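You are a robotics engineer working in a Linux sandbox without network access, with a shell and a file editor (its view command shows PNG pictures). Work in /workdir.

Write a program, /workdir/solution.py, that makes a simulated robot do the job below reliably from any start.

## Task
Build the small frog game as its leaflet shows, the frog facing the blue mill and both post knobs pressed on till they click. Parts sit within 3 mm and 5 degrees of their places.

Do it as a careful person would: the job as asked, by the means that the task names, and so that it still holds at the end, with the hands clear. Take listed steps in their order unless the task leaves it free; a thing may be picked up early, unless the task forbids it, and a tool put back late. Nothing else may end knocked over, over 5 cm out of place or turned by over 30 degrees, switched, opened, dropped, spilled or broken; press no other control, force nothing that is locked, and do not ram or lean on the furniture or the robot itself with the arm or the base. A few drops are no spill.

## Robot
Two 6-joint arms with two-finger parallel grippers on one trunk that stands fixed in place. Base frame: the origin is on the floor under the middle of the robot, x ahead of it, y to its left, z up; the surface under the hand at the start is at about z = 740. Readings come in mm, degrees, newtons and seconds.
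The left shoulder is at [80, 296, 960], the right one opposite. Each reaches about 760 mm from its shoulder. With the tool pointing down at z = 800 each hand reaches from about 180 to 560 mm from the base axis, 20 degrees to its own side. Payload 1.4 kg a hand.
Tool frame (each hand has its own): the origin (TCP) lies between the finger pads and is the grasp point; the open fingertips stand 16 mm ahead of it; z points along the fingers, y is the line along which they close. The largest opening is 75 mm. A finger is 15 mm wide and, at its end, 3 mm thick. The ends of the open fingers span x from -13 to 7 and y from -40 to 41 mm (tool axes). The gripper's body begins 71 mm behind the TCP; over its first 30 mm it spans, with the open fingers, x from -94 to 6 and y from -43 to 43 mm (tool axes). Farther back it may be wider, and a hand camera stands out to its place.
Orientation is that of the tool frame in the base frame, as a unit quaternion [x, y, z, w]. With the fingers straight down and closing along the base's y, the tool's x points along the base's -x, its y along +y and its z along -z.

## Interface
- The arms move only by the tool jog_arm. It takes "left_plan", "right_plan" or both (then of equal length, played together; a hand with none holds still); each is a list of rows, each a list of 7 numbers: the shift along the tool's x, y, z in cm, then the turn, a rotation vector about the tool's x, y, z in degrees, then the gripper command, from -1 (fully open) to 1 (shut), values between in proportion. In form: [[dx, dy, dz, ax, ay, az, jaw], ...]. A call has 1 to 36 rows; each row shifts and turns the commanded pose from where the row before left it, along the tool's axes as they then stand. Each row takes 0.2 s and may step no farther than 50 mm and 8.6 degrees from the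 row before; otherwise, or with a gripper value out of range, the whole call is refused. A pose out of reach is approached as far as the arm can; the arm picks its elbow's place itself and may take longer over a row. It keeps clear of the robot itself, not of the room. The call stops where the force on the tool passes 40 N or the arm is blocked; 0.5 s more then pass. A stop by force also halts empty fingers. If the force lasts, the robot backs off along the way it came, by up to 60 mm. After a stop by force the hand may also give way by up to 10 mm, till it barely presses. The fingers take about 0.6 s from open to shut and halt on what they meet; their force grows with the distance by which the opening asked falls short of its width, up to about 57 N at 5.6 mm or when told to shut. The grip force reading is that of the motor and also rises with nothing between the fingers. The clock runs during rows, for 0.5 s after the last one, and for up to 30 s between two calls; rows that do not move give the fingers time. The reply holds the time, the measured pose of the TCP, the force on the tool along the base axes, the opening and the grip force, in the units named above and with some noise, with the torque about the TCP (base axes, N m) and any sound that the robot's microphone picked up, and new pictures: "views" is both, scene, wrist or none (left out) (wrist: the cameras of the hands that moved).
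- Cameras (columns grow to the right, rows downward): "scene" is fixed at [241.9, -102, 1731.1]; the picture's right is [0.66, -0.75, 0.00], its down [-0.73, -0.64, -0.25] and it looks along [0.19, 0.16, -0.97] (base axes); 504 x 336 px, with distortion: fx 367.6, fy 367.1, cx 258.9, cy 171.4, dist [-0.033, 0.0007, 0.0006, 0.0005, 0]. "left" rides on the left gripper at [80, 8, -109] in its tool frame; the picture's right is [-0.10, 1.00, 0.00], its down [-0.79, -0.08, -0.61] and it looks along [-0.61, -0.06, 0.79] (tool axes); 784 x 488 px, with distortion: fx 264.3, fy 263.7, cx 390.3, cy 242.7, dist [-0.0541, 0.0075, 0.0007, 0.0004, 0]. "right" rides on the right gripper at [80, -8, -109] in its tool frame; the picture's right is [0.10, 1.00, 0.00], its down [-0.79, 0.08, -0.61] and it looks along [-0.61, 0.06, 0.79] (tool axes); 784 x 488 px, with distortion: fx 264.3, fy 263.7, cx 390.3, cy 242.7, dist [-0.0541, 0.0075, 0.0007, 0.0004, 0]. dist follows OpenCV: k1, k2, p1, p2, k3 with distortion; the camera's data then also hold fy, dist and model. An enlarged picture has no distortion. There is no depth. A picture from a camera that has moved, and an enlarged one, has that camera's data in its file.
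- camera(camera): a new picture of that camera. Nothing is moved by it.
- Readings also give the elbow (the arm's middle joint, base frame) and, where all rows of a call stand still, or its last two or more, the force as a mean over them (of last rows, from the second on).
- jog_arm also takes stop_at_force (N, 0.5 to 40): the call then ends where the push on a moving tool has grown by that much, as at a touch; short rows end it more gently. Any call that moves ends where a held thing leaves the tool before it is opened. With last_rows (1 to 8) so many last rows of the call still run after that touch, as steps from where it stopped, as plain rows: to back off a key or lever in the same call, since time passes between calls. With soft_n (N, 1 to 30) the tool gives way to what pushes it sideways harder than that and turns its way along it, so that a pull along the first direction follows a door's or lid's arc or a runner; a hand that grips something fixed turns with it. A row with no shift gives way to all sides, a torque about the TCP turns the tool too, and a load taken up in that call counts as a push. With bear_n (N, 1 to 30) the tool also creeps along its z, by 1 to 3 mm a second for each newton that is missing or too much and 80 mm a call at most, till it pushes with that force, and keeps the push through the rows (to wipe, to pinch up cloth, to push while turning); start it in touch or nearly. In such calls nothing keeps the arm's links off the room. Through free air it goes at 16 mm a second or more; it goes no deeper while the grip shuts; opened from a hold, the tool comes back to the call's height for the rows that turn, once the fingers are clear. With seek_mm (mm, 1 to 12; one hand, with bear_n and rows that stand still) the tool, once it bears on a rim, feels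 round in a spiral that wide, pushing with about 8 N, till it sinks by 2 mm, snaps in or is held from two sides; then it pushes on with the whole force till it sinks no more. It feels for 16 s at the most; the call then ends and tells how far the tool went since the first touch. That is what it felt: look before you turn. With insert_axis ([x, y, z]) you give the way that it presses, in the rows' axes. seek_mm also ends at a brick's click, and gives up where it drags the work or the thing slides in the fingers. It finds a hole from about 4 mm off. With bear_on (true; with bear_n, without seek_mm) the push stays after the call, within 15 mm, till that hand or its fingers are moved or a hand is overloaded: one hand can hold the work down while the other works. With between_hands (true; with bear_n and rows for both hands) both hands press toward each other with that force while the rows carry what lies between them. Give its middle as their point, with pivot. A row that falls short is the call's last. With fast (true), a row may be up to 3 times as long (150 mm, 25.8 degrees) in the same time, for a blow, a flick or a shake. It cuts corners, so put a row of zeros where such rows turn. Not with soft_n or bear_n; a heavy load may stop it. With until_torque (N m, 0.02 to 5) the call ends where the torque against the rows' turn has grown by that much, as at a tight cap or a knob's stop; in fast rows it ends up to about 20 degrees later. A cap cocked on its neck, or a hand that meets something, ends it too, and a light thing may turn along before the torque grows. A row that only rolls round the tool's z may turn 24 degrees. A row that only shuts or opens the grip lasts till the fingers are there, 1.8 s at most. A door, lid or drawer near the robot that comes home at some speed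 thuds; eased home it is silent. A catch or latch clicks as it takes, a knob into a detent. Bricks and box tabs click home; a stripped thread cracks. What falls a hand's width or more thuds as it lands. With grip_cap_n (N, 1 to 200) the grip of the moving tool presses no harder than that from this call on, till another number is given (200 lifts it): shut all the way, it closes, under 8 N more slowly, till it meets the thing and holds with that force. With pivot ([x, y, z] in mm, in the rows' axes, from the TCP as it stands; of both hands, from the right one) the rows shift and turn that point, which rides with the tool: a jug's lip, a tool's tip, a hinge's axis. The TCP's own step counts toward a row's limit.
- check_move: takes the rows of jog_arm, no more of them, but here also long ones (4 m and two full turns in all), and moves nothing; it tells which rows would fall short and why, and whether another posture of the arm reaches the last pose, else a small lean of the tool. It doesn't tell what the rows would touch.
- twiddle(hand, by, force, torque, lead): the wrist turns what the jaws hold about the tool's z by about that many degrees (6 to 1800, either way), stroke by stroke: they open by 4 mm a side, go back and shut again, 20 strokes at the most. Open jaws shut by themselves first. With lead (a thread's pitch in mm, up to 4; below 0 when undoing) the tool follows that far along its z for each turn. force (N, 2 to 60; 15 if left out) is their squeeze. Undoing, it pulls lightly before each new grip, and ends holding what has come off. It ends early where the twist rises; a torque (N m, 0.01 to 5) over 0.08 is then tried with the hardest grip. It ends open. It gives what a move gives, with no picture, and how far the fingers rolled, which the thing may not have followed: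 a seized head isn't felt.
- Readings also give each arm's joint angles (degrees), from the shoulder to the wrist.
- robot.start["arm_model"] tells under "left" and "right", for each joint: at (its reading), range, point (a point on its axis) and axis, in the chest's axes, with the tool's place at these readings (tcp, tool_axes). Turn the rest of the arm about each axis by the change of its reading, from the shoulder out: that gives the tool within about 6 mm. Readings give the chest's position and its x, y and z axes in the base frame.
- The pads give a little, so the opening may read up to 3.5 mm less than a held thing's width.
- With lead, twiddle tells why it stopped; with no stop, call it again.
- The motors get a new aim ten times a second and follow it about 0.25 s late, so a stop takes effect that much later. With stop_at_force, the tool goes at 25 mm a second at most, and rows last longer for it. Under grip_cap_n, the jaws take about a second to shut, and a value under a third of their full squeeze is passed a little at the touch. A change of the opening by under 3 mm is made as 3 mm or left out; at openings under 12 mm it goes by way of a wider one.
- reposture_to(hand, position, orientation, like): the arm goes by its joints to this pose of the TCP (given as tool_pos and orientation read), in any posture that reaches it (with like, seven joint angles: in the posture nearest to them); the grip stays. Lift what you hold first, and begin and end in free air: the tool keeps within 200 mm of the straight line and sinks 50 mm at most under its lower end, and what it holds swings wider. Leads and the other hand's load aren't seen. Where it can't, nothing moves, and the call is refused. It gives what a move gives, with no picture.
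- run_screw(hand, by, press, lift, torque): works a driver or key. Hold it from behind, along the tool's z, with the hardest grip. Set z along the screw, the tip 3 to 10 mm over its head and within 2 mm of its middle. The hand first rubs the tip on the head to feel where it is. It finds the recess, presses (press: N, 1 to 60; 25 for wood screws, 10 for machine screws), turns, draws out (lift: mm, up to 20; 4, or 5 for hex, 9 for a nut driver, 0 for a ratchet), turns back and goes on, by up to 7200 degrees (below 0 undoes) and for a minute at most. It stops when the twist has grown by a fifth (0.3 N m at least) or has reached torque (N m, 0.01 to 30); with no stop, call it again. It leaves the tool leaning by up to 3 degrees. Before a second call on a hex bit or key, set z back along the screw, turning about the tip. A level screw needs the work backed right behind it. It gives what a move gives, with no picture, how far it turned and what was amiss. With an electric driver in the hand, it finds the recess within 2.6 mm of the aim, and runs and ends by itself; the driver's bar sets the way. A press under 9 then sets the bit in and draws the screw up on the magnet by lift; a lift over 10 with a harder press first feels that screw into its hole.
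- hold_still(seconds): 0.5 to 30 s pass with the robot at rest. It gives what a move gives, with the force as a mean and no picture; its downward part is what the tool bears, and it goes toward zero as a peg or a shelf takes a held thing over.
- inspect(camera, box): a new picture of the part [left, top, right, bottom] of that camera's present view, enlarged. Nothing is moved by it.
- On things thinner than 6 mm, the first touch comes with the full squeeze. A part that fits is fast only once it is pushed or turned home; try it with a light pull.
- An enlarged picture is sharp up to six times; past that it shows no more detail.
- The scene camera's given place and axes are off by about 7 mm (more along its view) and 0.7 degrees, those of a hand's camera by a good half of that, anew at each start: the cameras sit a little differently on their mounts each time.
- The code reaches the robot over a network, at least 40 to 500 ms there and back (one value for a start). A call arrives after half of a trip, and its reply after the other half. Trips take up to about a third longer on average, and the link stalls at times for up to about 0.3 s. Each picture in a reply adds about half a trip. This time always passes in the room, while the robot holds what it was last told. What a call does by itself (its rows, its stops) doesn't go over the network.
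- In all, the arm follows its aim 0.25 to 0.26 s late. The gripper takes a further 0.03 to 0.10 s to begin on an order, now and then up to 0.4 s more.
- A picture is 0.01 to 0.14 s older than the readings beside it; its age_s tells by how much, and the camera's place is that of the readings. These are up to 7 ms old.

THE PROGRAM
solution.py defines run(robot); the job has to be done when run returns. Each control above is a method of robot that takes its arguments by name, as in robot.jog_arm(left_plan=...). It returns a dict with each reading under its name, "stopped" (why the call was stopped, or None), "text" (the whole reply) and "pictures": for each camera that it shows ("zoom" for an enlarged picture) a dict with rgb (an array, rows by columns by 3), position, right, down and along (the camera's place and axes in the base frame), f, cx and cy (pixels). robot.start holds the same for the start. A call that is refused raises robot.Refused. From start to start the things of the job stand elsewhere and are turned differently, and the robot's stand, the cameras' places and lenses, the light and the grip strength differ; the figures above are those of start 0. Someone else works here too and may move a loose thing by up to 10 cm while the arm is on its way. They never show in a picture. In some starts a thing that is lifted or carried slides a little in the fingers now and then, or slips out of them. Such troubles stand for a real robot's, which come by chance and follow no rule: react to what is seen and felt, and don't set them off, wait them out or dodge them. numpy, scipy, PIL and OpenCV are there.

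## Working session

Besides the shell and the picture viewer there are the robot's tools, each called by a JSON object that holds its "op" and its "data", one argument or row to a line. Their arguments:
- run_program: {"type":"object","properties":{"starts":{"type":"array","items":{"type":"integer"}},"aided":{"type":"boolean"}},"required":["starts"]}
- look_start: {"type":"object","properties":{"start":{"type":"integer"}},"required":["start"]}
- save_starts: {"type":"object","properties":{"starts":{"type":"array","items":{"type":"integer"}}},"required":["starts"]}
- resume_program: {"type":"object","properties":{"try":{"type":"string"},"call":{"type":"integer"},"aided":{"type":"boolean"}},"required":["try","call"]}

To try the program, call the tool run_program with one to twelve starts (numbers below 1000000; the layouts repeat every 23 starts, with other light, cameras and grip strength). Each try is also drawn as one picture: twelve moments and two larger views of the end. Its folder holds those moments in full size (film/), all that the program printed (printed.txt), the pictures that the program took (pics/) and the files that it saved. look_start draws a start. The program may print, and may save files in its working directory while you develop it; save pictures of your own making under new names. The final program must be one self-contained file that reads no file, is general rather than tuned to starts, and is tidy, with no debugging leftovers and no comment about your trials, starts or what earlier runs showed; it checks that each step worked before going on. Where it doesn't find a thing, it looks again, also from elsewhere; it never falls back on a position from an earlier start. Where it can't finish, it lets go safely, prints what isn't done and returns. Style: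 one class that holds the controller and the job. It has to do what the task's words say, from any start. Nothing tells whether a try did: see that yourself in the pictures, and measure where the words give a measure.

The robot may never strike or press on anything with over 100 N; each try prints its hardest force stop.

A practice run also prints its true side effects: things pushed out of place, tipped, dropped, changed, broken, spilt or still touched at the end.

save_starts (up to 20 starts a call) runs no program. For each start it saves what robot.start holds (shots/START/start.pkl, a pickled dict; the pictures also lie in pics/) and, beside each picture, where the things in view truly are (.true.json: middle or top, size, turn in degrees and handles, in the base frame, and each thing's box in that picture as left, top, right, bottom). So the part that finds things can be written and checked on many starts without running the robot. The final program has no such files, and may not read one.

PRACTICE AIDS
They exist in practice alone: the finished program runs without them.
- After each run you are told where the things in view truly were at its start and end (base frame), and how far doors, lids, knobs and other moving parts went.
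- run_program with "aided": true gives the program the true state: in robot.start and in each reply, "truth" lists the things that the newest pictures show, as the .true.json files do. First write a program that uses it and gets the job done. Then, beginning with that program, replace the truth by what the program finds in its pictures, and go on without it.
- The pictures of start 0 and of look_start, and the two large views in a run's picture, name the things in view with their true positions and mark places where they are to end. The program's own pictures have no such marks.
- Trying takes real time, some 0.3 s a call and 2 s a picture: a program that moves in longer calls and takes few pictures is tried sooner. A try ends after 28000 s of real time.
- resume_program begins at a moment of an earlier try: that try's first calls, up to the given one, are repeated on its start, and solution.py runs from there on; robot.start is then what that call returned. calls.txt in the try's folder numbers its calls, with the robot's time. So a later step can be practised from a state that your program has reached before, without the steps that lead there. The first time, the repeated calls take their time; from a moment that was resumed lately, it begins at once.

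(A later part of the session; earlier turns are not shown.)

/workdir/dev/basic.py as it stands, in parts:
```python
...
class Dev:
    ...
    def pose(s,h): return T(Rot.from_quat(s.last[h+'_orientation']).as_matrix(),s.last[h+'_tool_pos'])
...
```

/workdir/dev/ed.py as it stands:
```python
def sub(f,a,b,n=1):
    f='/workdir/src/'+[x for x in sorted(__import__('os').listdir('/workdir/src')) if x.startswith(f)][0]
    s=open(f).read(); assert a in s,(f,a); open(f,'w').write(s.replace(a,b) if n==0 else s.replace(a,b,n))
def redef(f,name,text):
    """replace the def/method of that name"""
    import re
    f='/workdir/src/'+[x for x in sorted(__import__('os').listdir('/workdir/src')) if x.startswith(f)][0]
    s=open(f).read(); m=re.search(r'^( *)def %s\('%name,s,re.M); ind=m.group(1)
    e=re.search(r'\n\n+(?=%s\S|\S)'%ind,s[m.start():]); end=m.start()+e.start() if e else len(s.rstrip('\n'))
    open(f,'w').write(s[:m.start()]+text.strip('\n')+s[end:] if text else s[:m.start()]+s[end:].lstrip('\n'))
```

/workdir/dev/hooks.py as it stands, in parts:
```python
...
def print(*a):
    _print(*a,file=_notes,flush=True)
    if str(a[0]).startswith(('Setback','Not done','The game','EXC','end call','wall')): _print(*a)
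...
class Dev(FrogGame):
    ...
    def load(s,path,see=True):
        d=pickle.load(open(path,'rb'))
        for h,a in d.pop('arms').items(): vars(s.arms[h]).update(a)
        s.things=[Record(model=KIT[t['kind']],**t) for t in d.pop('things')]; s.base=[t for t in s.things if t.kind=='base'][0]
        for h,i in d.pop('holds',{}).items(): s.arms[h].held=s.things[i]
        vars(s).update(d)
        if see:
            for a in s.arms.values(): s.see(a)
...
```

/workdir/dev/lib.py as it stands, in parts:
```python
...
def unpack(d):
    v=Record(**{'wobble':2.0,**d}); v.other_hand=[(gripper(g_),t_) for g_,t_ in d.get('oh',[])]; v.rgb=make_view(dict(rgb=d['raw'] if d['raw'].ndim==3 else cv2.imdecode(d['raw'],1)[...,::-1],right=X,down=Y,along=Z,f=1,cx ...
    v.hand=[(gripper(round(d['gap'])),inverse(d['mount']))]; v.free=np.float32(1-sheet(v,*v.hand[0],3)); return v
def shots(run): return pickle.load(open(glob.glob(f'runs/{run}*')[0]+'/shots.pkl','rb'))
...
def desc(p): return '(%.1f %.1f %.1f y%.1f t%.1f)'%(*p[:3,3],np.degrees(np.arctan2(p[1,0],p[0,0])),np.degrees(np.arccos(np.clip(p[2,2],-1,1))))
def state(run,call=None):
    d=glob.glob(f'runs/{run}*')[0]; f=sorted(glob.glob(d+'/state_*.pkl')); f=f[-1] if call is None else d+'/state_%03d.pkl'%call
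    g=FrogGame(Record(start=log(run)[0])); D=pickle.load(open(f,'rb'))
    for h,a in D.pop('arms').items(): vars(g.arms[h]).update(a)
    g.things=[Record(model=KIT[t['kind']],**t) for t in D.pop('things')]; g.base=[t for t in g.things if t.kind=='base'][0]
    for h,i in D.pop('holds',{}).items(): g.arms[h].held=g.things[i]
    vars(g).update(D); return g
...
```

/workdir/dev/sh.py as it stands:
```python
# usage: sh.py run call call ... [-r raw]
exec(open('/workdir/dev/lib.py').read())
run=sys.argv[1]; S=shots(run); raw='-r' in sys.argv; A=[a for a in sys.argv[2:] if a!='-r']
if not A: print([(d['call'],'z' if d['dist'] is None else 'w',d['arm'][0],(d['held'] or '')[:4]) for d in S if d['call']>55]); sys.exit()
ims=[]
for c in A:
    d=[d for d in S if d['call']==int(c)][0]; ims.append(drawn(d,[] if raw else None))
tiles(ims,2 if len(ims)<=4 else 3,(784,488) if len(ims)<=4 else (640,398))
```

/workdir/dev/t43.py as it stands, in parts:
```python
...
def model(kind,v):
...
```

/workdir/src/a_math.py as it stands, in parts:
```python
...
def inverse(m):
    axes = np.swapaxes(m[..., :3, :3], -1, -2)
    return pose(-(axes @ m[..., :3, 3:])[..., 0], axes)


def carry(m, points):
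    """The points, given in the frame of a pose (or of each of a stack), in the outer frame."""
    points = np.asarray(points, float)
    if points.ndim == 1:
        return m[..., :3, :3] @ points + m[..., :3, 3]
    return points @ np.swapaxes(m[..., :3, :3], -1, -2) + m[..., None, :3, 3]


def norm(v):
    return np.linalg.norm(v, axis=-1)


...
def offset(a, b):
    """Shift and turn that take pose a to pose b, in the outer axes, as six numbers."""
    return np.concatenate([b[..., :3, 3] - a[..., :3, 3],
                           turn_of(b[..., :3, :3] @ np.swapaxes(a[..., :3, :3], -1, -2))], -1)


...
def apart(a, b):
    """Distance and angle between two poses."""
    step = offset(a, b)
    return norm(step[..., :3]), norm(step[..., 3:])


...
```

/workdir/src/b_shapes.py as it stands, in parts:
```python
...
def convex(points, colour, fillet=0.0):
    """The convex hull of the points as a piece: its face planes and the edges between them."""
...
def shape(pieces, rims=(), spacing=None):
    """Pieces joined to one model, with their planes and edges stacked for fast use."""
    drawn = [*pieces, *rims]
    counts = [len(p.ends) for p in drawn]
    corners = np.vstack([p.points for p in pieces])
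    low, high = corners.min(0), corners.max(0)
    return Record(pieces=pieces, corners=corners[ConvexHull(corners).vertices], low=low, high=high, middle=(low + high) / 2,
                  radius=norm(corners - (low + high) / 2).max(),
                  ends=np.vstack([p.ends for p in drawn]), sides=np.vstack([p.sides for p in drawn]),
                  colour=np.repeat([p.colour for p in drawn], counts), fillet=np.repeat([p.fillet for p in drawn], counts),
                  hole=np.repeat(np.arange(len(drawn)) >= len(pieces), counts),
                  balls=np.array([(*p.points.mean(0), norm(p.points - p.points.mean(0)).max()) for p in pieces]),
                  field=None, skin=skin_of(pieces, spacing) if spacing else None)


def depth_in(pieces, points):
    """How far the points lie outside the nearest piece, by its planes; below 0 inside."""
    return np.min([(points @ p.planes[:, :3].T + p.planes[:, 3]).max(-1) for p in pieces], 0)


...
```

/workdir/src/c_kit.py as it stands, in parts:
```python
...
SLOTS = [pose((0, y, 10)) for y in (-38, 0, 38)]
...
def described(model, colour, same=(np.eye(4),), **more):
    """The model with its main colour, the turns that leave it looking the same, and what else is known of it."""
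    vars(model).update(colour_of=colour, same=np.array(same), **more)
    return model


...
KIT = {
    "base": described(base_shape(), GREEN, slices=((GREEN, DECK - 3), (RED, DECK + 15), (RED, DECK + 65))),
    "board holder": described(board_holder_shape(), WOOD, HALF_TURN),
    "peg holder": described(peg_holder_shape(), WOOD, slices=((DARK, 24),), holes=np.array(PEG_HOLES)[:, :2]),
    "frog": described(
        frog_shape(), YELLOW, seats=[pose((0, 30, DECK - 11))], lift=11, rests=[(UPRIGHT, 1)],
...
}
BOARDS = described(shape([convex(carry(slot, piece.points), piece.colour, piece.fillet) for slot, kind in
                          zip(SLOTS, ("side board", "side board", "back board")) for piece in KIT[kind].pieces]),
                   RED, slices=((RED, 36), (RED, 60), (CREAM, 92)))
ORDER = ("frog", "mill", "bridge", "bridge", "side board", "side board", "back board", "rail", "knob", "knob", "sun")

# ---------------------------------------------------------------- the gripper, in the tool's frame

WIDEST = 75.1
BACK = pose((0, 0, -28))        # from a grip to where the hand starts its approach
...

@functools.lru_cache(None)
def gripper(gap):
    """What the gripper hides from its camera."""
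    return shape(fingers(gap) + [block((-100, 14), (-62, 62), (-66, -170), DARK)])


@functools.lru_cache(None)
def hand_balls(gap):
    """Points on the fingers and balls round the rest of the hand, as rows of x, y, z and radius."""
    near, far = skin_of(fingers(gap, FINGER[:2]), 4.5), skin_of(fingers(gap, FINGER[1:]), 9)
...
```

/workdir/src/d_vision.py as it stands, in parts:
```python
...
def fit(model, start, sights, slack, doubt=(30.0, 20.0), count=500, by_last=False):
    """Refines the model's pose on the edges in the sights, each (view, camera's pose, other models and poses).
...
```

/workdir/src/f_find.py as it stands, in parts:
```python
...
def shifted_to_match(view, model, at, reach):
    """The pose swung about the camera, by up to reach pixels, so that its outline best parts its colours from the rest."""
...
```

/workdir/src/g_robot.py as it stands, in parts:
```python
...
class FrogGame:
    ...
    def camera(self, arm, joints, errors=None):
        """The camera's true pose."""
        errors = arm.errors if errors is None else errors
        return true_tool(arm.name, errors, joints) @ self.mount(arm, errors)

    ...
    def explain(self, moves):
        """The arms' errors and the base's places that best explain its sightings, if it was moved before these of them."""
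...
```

View /workdir/pics/b.png

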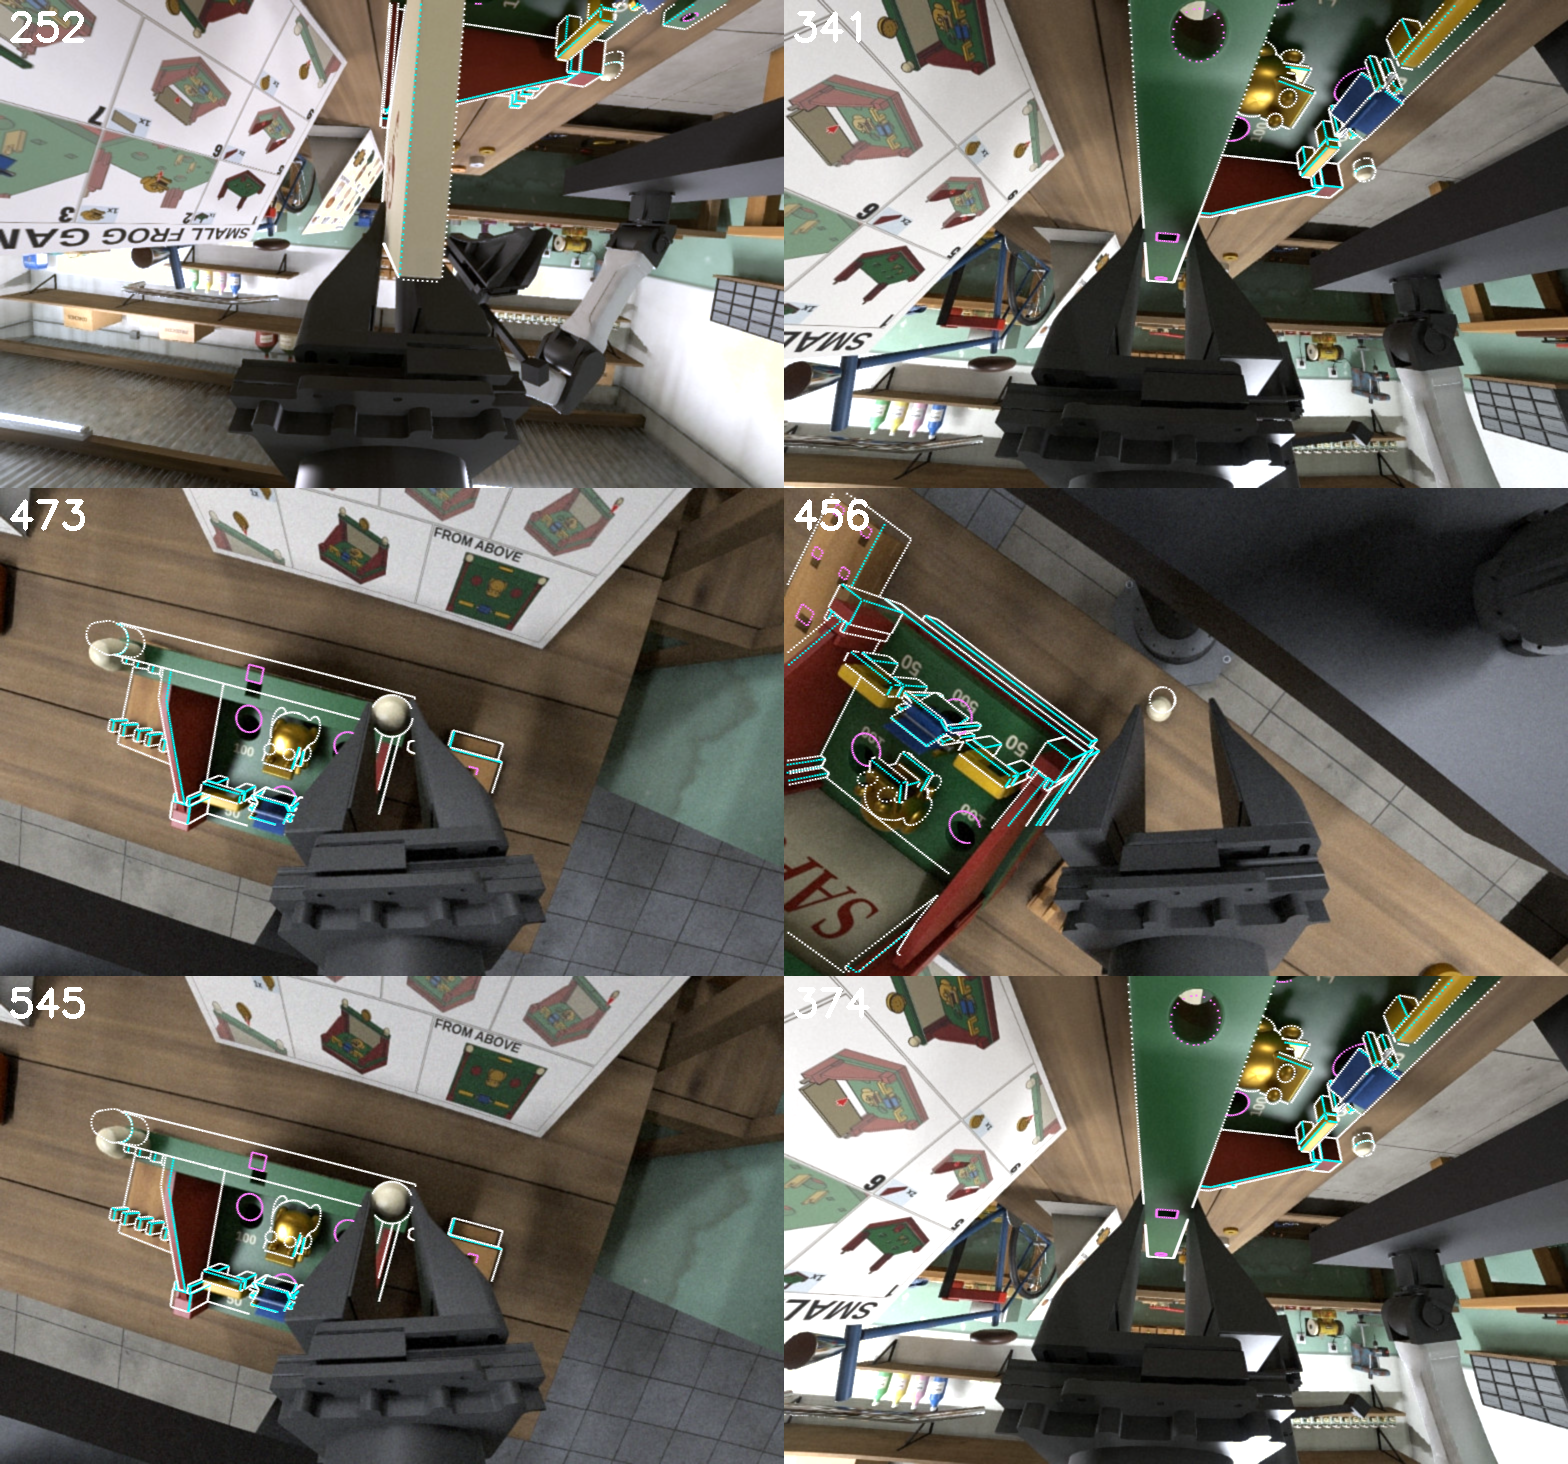

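```bash
cd /workdir && export OMP_NUM_THREADS=1 && cat > /tmp/ed6.py <<'P'
exec(open('/workdir/dev/ed.py').read())
sub('b','return Record(pieces=pieces, corners','return Record(pieces=pieces, rims=rims, corners')
sub('b','''def depth_in(''','''def together(models):
    """Models, each with its pose, joined to one."""
    return shape([convex(carry(at, p.points), p.colour, p.fillet) for model, at in models for p in model.pieces],
                 [Record(**{**vars(r), "ends": carry(at, r.ends), "sides": r.sides @ at[:3, :3].T}) for model, at in models for r in model.rims])


def depth_in(''')
sub('c','''BOARDS = described(shape([convex(carry(slot, piece.points), piece.colour, piece.fillet) for slot, kind in
                          zip(SLOTS, ("side board", "side board", "back board")) for piece in KIT[kind].pieces]),
''','''BOARDS = described(together([(KIT[kind], slot) for kind, slot in zip(("side board", "side board", "back board"), SLOTS)]),
''')
sub('c','''

# ---------------------------------------------------------------- the gripper''','''

@functools.lru_cache(None)
def assembly(seated):
    """The base with these parts on it, each (kind, number of its seat)."""
    return together([(KIT["base"], np.eye(4))] + [(KIT[kind], KIT[kind].seats[k]) for kind, k in seated])


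# ---------------------------------------------------------------- the gripper''')
P
python3 /tmp/ed6.py; cat > dev/t50.py <<'P'
exec(open('dev/lib.py').read())
run=sys.argv[1]; out=[]
for d in shots(run):
    if d['dist'] is None or not any(k=='base' for k,_ in d['things']): continue
    v=unpack(d); b=[p for k,p in d['things'] if k=='base'][0]; seated=[]; oth=[]
    for k,p in d['things']:
        s=[i for i,q in enumerate(getattr(KIT[k],'seats',[])) if norm(carry(b@q,KIT[k].middle)-carry(p,KIT[k].middle))<0.01]
        if s and k not in('frog','mill'): seated.append((k,s[0]))
        elif k!='base': oth.append((KIT[k],p))
    m=assembly(tuple(sorted(seated))); s=(v,v.camera,[(mm,v.camera@a) for mm,a in v.hand]+v.other_hand+oth)
    t0=time.time(); r=max((fit(m,g_,[s],20) for g_ in (b,shifted_to_match(v,m,b,30))),key=lambda r:r.score*r.share); f=fit(m,r.pose,[s],4,count=1500); t1=time.time()-t0
    w=fit(m,pose((45,40,0))@b,[s],20)
    out.append(dict(call=d['call'],hand=d['arm'],joints=d['joints'],seen=inverse(v.camera)@f.pose,share=r.share,points=r.points,at=f.pose,mount=d['mount']))
    if d['call']>60: print(d['call'],d['arm'][0],len(seated),'%.2f %d'%(r.share,r.points),'wrong %.2f'%w.share if apart(w.pose,r.pose)[0]>6 else 'wrong -',desc(f.pose),'%.1fs'%t1)
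pickle.dump(out,open('/tmp/sight_%s.pkl'%run,'wb'))
P
(python3 dev/t50.py 035_start2 > /tmp/a.txt 2>&1 & (python3 dev/t50.py 035_start5; python3 dev/t50.py 035_start9) > /tmp/b.txt 2>&1; wait); awk '{print $1,$3,$4,$5,$7,$8,$9,$10,$11,$12}' /tmp/a.txt | awk 'NR%2==0' | paste - - - | cut -c1-200; echo; cat /tmp/a.txt /tmp/b.txt | sort -k4 -n | head -24; cat /tmp/a.txt /tmp/b.txt | sort -k7 -n -r | head -5
```

```text
82 0 0.00 0 0.00 (386.3 48.0 740.0 y-89.4 t0.0)	105 0 0.63 533 0.06 (386.2 47.8 740.3 y-89.4 t0.0)	120 0 0.65 387 0.07 (386.5 47.7 740.3 y-89.4 t0.1)
136 0 0.63 484 0.04 (387.5 47.2 740.3 y-89.4 t0.1)	150 0 0.72 346 0.05 (386.8 47.2 740.3 y-89.4 t0.1)	164 0 0.63 519 0.06 (387.4 46.8 740.1 y-89.4 t0.1)
175 1 0.72 428 0.06 (387.7 47.0 740.5 y-89.5 t0.1)	189 1 0.88 100 0.00 (384.7 42.4 749.2 y-88.7 t1.0)	212 1 0.72 273 0.05 (387.5 47.9 739.7 y-89.5 t0.2)
227 2 0.70 319 0.13 (387.1 48.1 740.1 y-89.4 t0.2)	234 2 0.62 421 0.05 (391.3 46.3 739.7 y-89.3 t0.2)	241 2 0.68 309 0.06 (384.1 48.4 739.1 y-89.4 t0.5)
245 2 0.59 372 0.05 (385.9 46.8 738.2 y-89.3 t0.5)	249 2 0.59 330 0.06 (386.0 47.0 738.0 y-89.3 t0.6)	258 3 0.60 537 0.06 (386.3 46.5 738.4 y-89.3 t0.5)
263 3 0.59 627 0.04 (388.8 47.5 741.6 y-89.2 t0.3)	270 3 0.56 427 0.03 (390.2 47.1 741.0 y-89.3 t0.2)	273 3 0.46 639 0.03 (386.5 47.4 741.2 y-89.4 t0.2)
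277 3 0.58 449 0.06 (385.1 47.4 740.4 y-89.3 t0.3)	283 3 0.56 441 0.06 (385.1 47.3 740.6 y-89.3 t0.1)	290 4 0.48 462 0.06 (385.0 47.6 740.7 y-89.3 t0.4)
296 4 0.51 403 0.03 (390.3 48.3 742.6 y-89.3 t0.2)	303 4 0.52 240 0.01 (388.2 45.9 742.2 y-89.7 t0.6)	307 4 0.54 307 0.04 (387.3 48.4 740.4 y-89.4 t0.3)
313 4 0.49 319 0.04 (386.4 48.3 741.1 y-89.4 t0.4)	324 5 0.54 538 0.06 (385.9 49.3 740.7 y-89.4 t0.3)	329 5 0.53 497 0.12 (387.4 48.8 740.5 y-89.3 t0.2)
336 5 0.48 338 0.10 (388.2 48.1 741.0 y-89.4 t0.1)	339 5 0.49 251 0.04 (387.4 46.8 740.3 y-89.4 t0.1)	343 5 0.50 255 0.04 (387.6 46.9 740.4 y-89.4 t0.1)
346 5 0.47 212 0.06 (387.2 47.6 740.1 y-89.6 t0.3)	350 5 0.61 130 0.29 (386.2 47.4 740.8 y-88.5 t0.1)	361 5 0.60 188 0.23 (386.6 47.6 740.4 y-89.3 t0.1)
369 5 0.55 134 0.20 (385.3 46.3 740.5 y-88.4 t0.7)	372 5 0.48 262 0.04 (387.8 47.2 740.4 y-89.5 t0.1)	376 5 0.48 112 0.05 (388.7 50.6 737.0 y-88.6 t1.0)
388 5 0.38 120 0.18 (387.0 47.2 739.2 y-90.1 t1.4)	395 5 0.44 129 0.06 (394.9 47.0 738.1 y-89.1 t1.0)	403 5 0.56 434 0.06 (386.7 48.0 740.8 y-89.6 t0.1)
406 5 0.52 330 0.03 (392.0 47.1 740.2 y-89.4 t0.9)	417 6 0.60 405 0.05 (390.4 47.4 739.7 y-89.6 t0.3)	431 6 0.65 551 0.05 (382.2 49.2 740.2 y-89.3 t0.4)
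452 7 0.53 537 0.03 (383.3 48.1 739.8 y-89.3 t0.2)	459 7 0.50 468 0.03 (395.2 49.1 740.1 y-89.2 t1.2)	473 7 0.41 404 0.02 (382.6 49.7 737.5 y-89.4 t0.1)
492 7 0.56 578 0.03 (395.0 52.7 741.8 y-89.2 t1.1)	506 7 0.39 519 0.03 (391.0 48.9 739.0 y-89.7 t1.2)	516 7 0.56 423 0.04 (392.8 48.2 739.3 y-89.1 t0.2)
542 7 0.51 368 0.05 (383.9 50.0 738.9 y-89.4 t0.7)	549 7 0.52 613 0.03 (394.8 50.5 741.7 y-89.1 t1.2)	575 7 0.50 435 0.03 (382.7 50.4 738.6 y-89.3 t0.3)
582 7 0.50 497 0.03 (393.1 49.1 740.5 y-89.2 t0.4)	607 7 0.49 437 0.04 (382.5 50.5 738.3 y-89.4 t0.3)	614 7 0.48 529 0.03 (393.8 48.5 740.4 y-89.2 t0.8)
639 7 0.49 370 0.04 (383.4 50.1 739.1 y-89.4 t0.7)	646 7 0.53 622 0.03 (394.7 50.0 741.1 y-89.1 t1.1)	671 7 0.51 393 0.04 (383.6 51.6 737.7 y-89.3 t1.2)
702 7 0.41 513 0.02 (389.6 48.7 738.0 y-89.5 t0.7)		

129 r 0 0.00 0 wrong 0.00 (409.1 70.3 740.0 y-89.7 t0.4) 0.0s
312 r 4 0.00 0 wrong 0.00 (447.1 -96.7 740.0 y-97.4 t0.0) 0.0s
314 r 4 0.00 0 wrong 0.00 (447.1 -96.7 740.0 y-97.4 t0.0) 0.0s
323 r 4 0.00 0 wrong 0.00 (447.1 -96.7 740.0 y-97.4 t0.0) 0.0s
446 r 7 0.00 0 wrong 0.00 (408.6 70.6 740.0 y-89.7 t0.0) 0.0s
82 r 0 0.00 0 wrong 0.00 (386.3 48.0 740.0 y-89.4 t0.0) 0.0s
88 l 0 0.00 0 wrong 0.00 (408.6 70.6 740.0 y-89.7 t0.0) 0.1s
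98 r 0 0.00 0 wrong 0.00 (452.8 -91.3 740.0 y-96.3 t0.0) 0.0s
378 r 5 0.27 90 wrong 0.08 (387.7 49.9 738.2 y-89.3 t1.5) 0.3s
578 l 7 0.37 513 wrong 0.02 (385.9 51.1 736.8 y-89.6 t1.2) 0.3s
674 l 7 0.37 516 wrong 0.02 (388.6 50.1 738.1 y-89.6 t0.9) 0.3s
388 r 5 0.38 120 wrong 0.18 (387.0 47.2 739.2 y-90.1 t1.4) 0.2s
400 l 5 0.38 121 wrong 0.06 (394.8 47.5 738.2 y-89.1 t0.9) 0.2s
506 l 7 0.39 519 wrong 0.03 (391.0 48.9 739.0 y-89.7 t1.2) 0.3s
512 l 7 0.39 525 wrong 0.02 (391.5 47.8 740.4 y-89.7 t0.9) 0.3s
610 l 7 0.39 519 wrong 0.03 (386.8 50.4 736.8 y-89.6 t1.0) 0.3s
473 l 7 0.41 404 wrong 0.02 (382.6 49.7 737.5 y-89.4 t0.1) 0.2s
702 l 7 0.41 513 wrong 0.02 (389.6 48.7 738.0 y-89.5 t0.7) 0.3s
260 r 4 0.43 188 wrong 0.07 (448.1 -90.0 734.2 y-97.4 t4.6) 0.2s
276 r 4 0.43 180 wrong 0.08 (447.7 -93.0 738.5 y-97.1 t1.1) 0.2s
291 l 4 0.43 317 wrong 0.06 (409.3 69.6 740.5 y-89.7 t0.4) 0.2s
284 r 4 0.44 178 wrong 0.06 (447.6 -93.7 737.5 y-97.6 t1.6) 0.3s
395 l 5 0.44 129 wrong 0.06 (394.9 47.0 738.1 y-89.1 t1.0) 0.2s
292 r 4 0.45 189 wrong 0.11 (447.2 -90.2 734.2 y-97.8 t4.7) 0.2s
72 r 0 0.81 60 wrong 0.47 (386.0 49.7 738.4 y-89.1 t1.1) 0.1s
350 r 5 0.61 130 wrong 0.29 (386.2 47.4 740.8 y-88.5 t0.1) 0.2s
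348 r 5 0.62 176 wrong 0.27 (386.7 47.6 740.7 y-89.4 t0.2) 0.3s
363 r 5 0.66 139 wrong 0.26 (385.5 47.0 740.9 y-88.5 t0.1) 0.2s
358 r 5 0.57 142 wrong 0.25 (386.1 47.2 740.8 y-88.3 t0.1) 0.1s
```

```bash
cd /workdir && export OMP_NUM_THREADS=1 && cat > dev/t51.py <<'P'
exec(open('dev/lib.py').read())
for run in sys.argv[1:]:
    S=[s for s in pickle.load(open('/tmp/sight_%s.pkl'%run,'rb')) if s['points']>220 and s['share']>0.3 and s['call']<520]
    f=sorted(glob.glob(f'runs/{run}/state_*.pkl'))[0]; c0=int(f[-7:-4]); g=state(run,c0); e0={h:a.errors for h,a in g.arms.items()}; b0=g.base.pose; mid=pose(60*Z); A=[];B=[]; tt=0
    for s in S:
        a=g.arms[s['hand']]; new=not any(o.hand==s['hand'] and np.abs(o.joints-s['joints']).max()<6 for o in g.sightings)
        if s['call']>c0:
            A.append(offset(b0@mid,g.camera(a,s['joints'],e0[a.name])@s['seen']@mid)); B.append(offset(g.base.pose@mid,g.camera(a,s['joints'])@s['seen']@mid))
            if norm(B[-1][:3])>3.5: print(s['call'],s['hand'],new,s['points'],s['joints'].round(),A[-1].round(1),B[-1].round(1))
        if new:
            g.sightings.append(Record(hand=s['hand'],joints=s['joints'],seen=s['seen']))
            if s['call']>c0:
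                t0=time.time(); r=g.explain([]); g.base.pose=r.base; tt+=time.time()-t0
                for arm,e in r.errors: arm.errors=e
    A,B=np.array(A),np.array(B); print(run,len(g.sightings),'%.0fs'%tt,'cost %.0f'%r.cost,desc(b0),desc(g.base.pose))
    for M in (A,B): print('  ',np.percentile(norm(M[:,:3]),[50,90,100]),np.percentile(norm(M[:,3:]),[50,90,100]))
P
python3 dev/t51.py 035_start2 035_start5 035_start9
```

```text
303 left True 240 [-27.  44.  16.  96.  29.  59.] [ 2.5 -1.7  2.2 -0.4  0.5 -0.3] [ 5.8 -1.5  2.5 -0.4  0.3 -0.6]
304 left False 242 [-27.  44.  16.  96.  29.  59.] [ 2.5 -1.8  1.8 -0.6  0.6 -0.3] [ 4.9 -1.1  1.4 -0.6  0.3 -0.3]
406 left True 330 [-31.  51.  27.  89.  17.  57.] [ 4.8 -0.6  0.2 -0.3 -0.8  0. ] [ 4.9 -1.4  1.1 -0.4 -0.5 -0. ]
410 left False 293 [-31.  51.  27.  88.  17.  57.] [ 4.7 -0.7  0.3 -0.2 -0.7  0.1] [ 4.4 -1.4  1.  -0.2 -0.4  0. ]
417 left False 405 [-30.  49.  31.  86.  18.  58.] [ 3.8 -0.5 -0.3 -0.1 -0.3 -0.2] [ 3.4 -1.2  0.3 -0.1 -0.  -0.3]
431 left True 551 [-27.  27.  51.  96.   1.  92.] [-3.8  0.8  0.2  0.3  0.2  0.1] [-4.9  1.2 -0.2  0.4  0.5 -0. ]
473 left True 404 [-54.  53.  34.  78. -28. 108.] [-3.7  1.7 -2.5  0.   0.1 -0. ] [-3.7  0.6 -1.1 -0.3  0.3 -0.1]
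506 left True 519 [-53.  62.  13.  92. -24. 104.] [ 5.  -0.3 -1.   1.2  0.3 -0.3] [ 9.  -0.8 -1.   0.9 -0.2 -0.4]
512 left False 525 [-53.  64.  11.  94. -24. 104.] [ 5.4 -1.   0.4  0.8  0.2 -0.3] [ 9.4 -0.9  1.   0.6 -0.1 -0.1]
035_start2 60 76s cost 349 (386.3 48.0 740.0 y-89.4 t0.0) (384.8 49.4 740.0 y-89.1 t0.0)
   [1.79 4.97 9.57] [0.25 0.89 1.23]
   [1.25 3.75 9.47] [0.25 0.68 1.01]
82 right True 483 [23. 57. 23. 96. -4. 31.] [ 5.   5.5  2.2 -0.3 -0.3  0.9] [ 5.   5.5  2.2 -0.3 -0.3  0.9]
85 right True 362 [24. 61. 32. 83. -3. 31.] [ 5.2  5.6  1.1 -0.2 -0.5  0.6] [ 3.5  3.8  0.4 -0.2 -0.5  0.6]
148 right True 243 [-10.  -1. 115.  62.  -1. -20.] [ 0.6 -0.7  0.6  0.7  1.2 -0.1] [-1.  -3.   1.9  0.8  1.3 -0. ]
201 right True 389 [55. 52. 32. 65. 29. 51.] [ 0.6 -1.6  0.  -0.4 -0.2 -0.3] [ 0.3 -3.5  0.7 -0.5 -0.2 -0.3]
035_start5 38 38s cost 212 (447.4 -96.5 740.0 y-97.2 t0.0) (445.4 -99.7 740.0 y-97.5 t0.0)
   [1.32 2.65 7.75] [0.27 0.65 1.4 ]
   [1.07 2.46 7.75] [0.22 0.55 1.53]
035_start9 53 47s cost 139 (408.6 70.6 740.0 y-89.7 t0.0) (409.4 70.8 740.0 y-89.7 t0.0)
   [1.33 2.52 2.91] [0.29 0.5  0.96]
   [0.92 1.51 2.75] [0.22 0.45 0.87]
```

```bash
cd /workdir && awk '/== call 371/,0' runs/035_start9/notes.txt | cut -c1-130 | head -70; export OMP_NUM_THREADS=1; python3 dev/sh.py 035_start9 | tr -d "' " | tail -c 500
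```

```text
== call 371 t=847 cpu=283 PICK knob right w23 d9 sq1 c4.4 tilt 16 from (218 84 740 y92 t0) to 0
confirm knob 0.69 289 [-1.2 -1.7 -0.9  0.3 -0.3  0.5]
confirm knob 0.67 578 [ 0.7  0.2 -0.5  0.2 -0.2  0.4]
gripped knob 23.0 20.7 0.8
  in hand 0.42 311 [-1.2 -0.1  0.6  0.6  0.5  0.2]
  -- put, call 383
  in hand 0.62 286 [-0.1  0.1 -0.2 -0.4 -2.7 -0.2]
  in hand 0.62 286 [ 0.1 -0.  -0.2 -0.  -0.  -0. ]
hover knob [ 0.6 -0.7 19.5 -0.2 -0.2 -0.1] 0.94
entered [-0.6  2.3  6.5  1.  -0.2  0.1] [3.9, 2.0, 2.8]
  push [-0.6  1.9  6.1  1.3 -0.3  0.1] [0.9, -0.2, 3.1] False
  push [-0.5  1.7  6.   1.2 -0.2 -0.1] [3.6, 1.2, 5.6] False
  push [-0.4  1.5  5.8  1.1 -0.3 -0.1] [2.0, 1.1, 6.0] False
lowered [-0.7  2.8  6.6  1.6 -0.4  0.2] [-8.6, -3.9, 1.5]
  push [-0.7  2.3  6.3  1.3 -0.3  0.1] [-4.9, -1.9, 3.4] False
  push [-0.6  2.1  6.   1.  -0.3  0.2] [-5.3, -2.2, 4.4] False
  push [-0.3  1.9  5.7  0.8 -0.2  0.3] [-5.5, -2.3, 4.8] False
  push [-0.2  1.9  5.4  0.8 -0.2  0.2] [-3.7, -1.7, 7.0] False
  push [-0.9  3.7  3.2  1.2 -0.1  0.3] [-0.4, -0.9, 8.0] False
  push [-1.   5.2  2.1  1.7 -0.1  0.4] [-0.8, -0.6, 7.9] False
  push [ 0.   6.7 -2.7  1.9 -0.6  0.4] [-5.7, -1.7, 6.9] False
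  push [ 0.4  6.6 -2.1  1.7 -0.4  0.3] [-8.4, -3.0, 8.4] False
  push [ 0.5  6.4 -2.2  1.5 -0.1  0.4] [-5.5, -1.5, 7.9] False
  push [ 0.5  6.3 -3.   1.4 -0.4  0.1] [1.0, 2.0, 13.4] False
  push [ 0.3  6.3 -3.1  1.4 -0.4  0.2] [-1.7, 0.4, 11.7] False
  push [ 0.3  6.2 -3.2  1.4 -0.3  0.1] [-1.8, 0.8, 14.2] False
  push [ 0.3  6.1 -3.1  1.4 -0.3  0.1] [-5.3, 1.4, 12.1] False
  push [ 0.3  6.  -3.8  1.4 -0.4  0.2] [-7.0, -0.8, 12.8] False
  push [ 0.2  6.  -4.   1.5 -0.7  0.1] [-1.1, 0.6, 16.0] False
  push [ 0.2  6.  -4.   1.5 -0.7  0.2] [-5.0, 0.6, 15.2] False
  push [ 0.3  5.8 -3.8  1.3 -0.4  0.1] [-6.5, -0.3, 15.4] False
  push [ 0.3  5.8 -3.9  1.3 -0.4  0.1] [-5.0, -0.3, 17.2] False
  in hand 0.45 370 [ 0.9  0.2 -0.9 -0.1  3.3  0.1]
hover knob [-2.4  1.  14.7  3.2  1.   0.2] 2.59
entered [-0.9  0.6  9.7  0.4 -0.4  0.4] [5.0, 1.4, 4.6]
  push [-1.   0.3  9.6  0.5 -0.8  0.5] [3.1, 0.4, 5.0] False
  push [-1.1  0.6  9.3  0.6 -0.8  0.4] [3.8, 1.1, 5.9] False
  push [-1.   0.7  9.7  0.5 -0.6  0.3] [-5.5, -3.7, 2.8] False
Setback: the base is not in sight
   (call 430)
  -- put, call 430
  slid? 0.39 0.59 [ -6.9   1.2   4.6  -3.5 -12.1  -1.6]
  in hand 0.39 290 [-0.4  0.1  0.5  0.1 -0.7 -0.2]
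  in hand 0.45 346 [ 0.4 -0.  -0.5  0.   0.2  0.1]
hover knob [-1.3  0.8 18.5  0.1  0.2  0.2] 1.52
entered [ 0.3  0.9  9.8  0.3 -0.7  0.2] [7.8, 1.8, 3.5]
  push [ 0.2  0.6  9.6  0.4 -1.   0.1] [3.7, 0.6, 4.5] False
  push [ 0.4  0.6  9.8  0.3 -0.8  0.1] [-1.2, -1.3, 3.6] False
  push [ 0.1  0.8  9.   0.4 -0.6 -0.1] [-2.2, -1.9, 3.3] False
Setback: the base is not in sight
   (call 444)
  -- put, call 444
  slid? 0.32 0.67 [ -9.2  -0.2  -6.4  -0.8 -43.7  -1.2]
  in hand 0.67 369 [ -1.5  -0.5  -0.5  -0.8 -43.7  -1.2]
Setback: the right arm does not reach
   (call 448)
  -- put, call 448
Setback: there is nowhere to put the knob
   (call 448)
  -- put, call 448
Setback: there is nowhere to put the knob
   (call 448)
  -- put, call 448
Setback: there is nowhere to put the knob
   (call 448)
  -- put, call 448
Setback: there is nowhere to put the knob
   (call 448)
  -- put, call 448
Setback: there is nowhere to put the knob
314,w,l,),(320,w,l,rail),(322,w,l,rail),(323,w,l,rail),(325,w,l,rail),(334,w,l,),(337,w,l,),(338,z,l,),(340,z,l,),(346,z,l,knob),(348,w,l,knob),(349,z,l,knob),(351,w,l,knob),(352,z,l,knob),(370,w,l,),(371,z,l,),(375,w,r,),(376,z,r,),(378,z,r,),(383,z,r,knob),(385,w,r,knob),(386,z,r,knob),(388,w,r,knob),(389,z,r,knob),(418,w,r,knob),(419,z,r,knob),(429,w,r,knob),(430,z,r,knob),(432,w,r,knob),(433,z,r,knob),(435,w,r,knob),(436,z,r,knob),(443,w,r,knob),(444,z,r,knob),(446,w,r,knob),(448,z,r,knob)]
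```

```bash
cd /workdir && export OMP_NUM_THREADS=1; python3 dev/sh.py 035_start9 383 389 388 419 430 433 436 444 448; for r in 2 9; do awk '/PICK knob/{n++} n==1' runs/035_start$r/notes.txt | cut -c1-130; done
```

```text
== call 417 t=866 cpu=322 PICK knob left w23 d9 sq1 c0.3 tilt 0 from (449 339 740 y55 t0) to 1
base moved [-3.9  2.6  0.9  0.   0.1  0.3]
confirm knob 0.77 401 [ 3.1  2.1 -0.6 -0.  -0.6  0.2]
confirm knob 0.7 803 [ 1.9  0.3 -1.8 -0.2  0.1 -0.2]
gripped knob 23.0 20.8 1.0
  in hand 0.62 387 [-1.3 -0.1  0.1 -0.  -1.3  0.1]
  -- put, call 429
base moved [-5.4 -0.5 -0.4  0.1  0.1  0. ]
  in hand 0.55 383 [ 0.2 -0.4  0.8  0.5  0.1 -0.2]
  in hand 0.43 386 [-0.1  0.6 -0.  -0.3  0.3 -0. ]
hover knob [-1.6  1.3 16.6  0.   0.  -0.3] 2.1
entered [-0.  -0.2  3.1 -0.2 -0.1 -0. ] [3.0, -1.6, 0.1]
lowered [ 0.9  0.1 -0.  -0.1 -0.3 -0.2] [2.4, -1.2, 4.2]
  push [ 0.9  0.2 -0.6 -0.1 -0.5 -0.1] [2.3, -1.4, 6.4] False
  push [ 0.9  0.2 -1.2 -0.3 -0.7 -0.1] [2.4, -1.9, 7.1] False
  push [ 0.9  0.6 -1.8 -0.2 -0.9 -0.2] [-1.3, -0.5, 7.5] False
  push [ 1.2  0.9 -2.5 -0.2 -1.   0.2] [-3.1, 0.0, 9.5] False
  push [ 1.2  1.1 -2.7 -0.1 -1.   0.3] [-4.3, 0.8, 7.9] False
  push [ 1.5  1.  -2.9 -0.1 -1.   0.3] [-5.8, 1.6, 8.3] False
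  push [ 1.5  0.5 -3.1  0.2 -1.1  0.2] [-3.3, -0.1, 10.4] False
  push [ 1.4  0.5 -3.7  0.3 -1.   0.1] [-4.8, 1.7, 11.8] False
  push [ 1.3  0.5 -4.8  0.3 -1.  -0.1] [-3.6, 0.3, 13.1] True
sits knob True 0.66 345 [ 0.1 -0.  -0.4 -0.6  0.2 -0.7]
== call 334 t=784 cpu=268 PICK knob left w23 d9 sq1 c0.5 tilt 16 from (249 278 740 y138 t0) to 1
confirm knob 0.61 299 [ 0.8 -0.  -0.8 -0.1 -0.2  0.5]
confirm knob 0.58 599 [ 1.2  0.5 -0.5  0.1 -0.   1.3]
gripped knob 23.0 20.7 1.1
  slid? 0.25 0.22 [-6.4 -0.1  3.7  1.1 -9.  -1. ]
  in hand 0.25 334 [-1.5  0.4  0.6 -0.2  0.   0.1]
  -- put, call 346
  in hand 0.4 332 [-0.1 -0.1 -0.  -0.  -0.2  0.1]
  slid? 0.31 0.33 [ -4.6  -1.    7.6   5.5 -10.7   5. ]
  in hand 0.31 335 [ 0.  -0.  -0.  -0.1  0.  -0. ]
hover knob [ 2.2  0.6 21.3  0.6  0.1 -0.3] 2.38
entered [ 0.4  0.2  4.1 -0.   0.   0.2] [0.1, -0.5, 2.6]
lowered [ 0.7  0.2 -0.6 -0.1 -0.1 -0.2] [1.9, 1.1, 2.5]
  push [ 0.5 -0.3 -0.9 -0.2 -0.1 -0.1] [2.7, 1.0, 5.5] False
  push [ 0.2 -1.8 -1.3 -0.7  0.  -0.2] [2.5, 2.4, 7.2] False
  push [-0.2 -2.7 -2.2 -1.1 -0.3 -0.2] [1.6, 2.8, 7.1] False
  push [-0.1 -1.9 -2.5 -1.1 -0.3 -0.2] [1.8, 2.4, 8.8] False
  push [-0.1 -1.8 -2.8 -1.2 -0.4 -0.1] [1.0, 3.4, 10.8] False
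  push [ 0.1 -1.8 -3.5 -1.3 -0.7 -0.1] [-3.5, 2.3, 10.5] False
  push [ 0.1 -1.8 -3.7 -1.3 -0.7 -0.1] [-3.7, 3.6, 10.4] False
  push [ 0.2 -1.7 -3.7 -1.2 -0.7 -0.1] [-1.8, 3.3, 12.3] False
  push [ 0.2 -1.7 -3.9 -1.2 -0.7 -0.1] [-3.5, 3.1, 13.4] False
  push [ 0.2 -1.7 -3.9 -1.2 -0.7 -0.3] [-6.3, 2.5, 13.4] False
  push [-0.1 -1.5 -4.7 -1.1 -0.6 -0.1] [-2.7, 4.8, 16.4] True
sits knob True 0.64 241 [ 0.4 -0.4 -0.7  0.5 -0.2  1. ]
```

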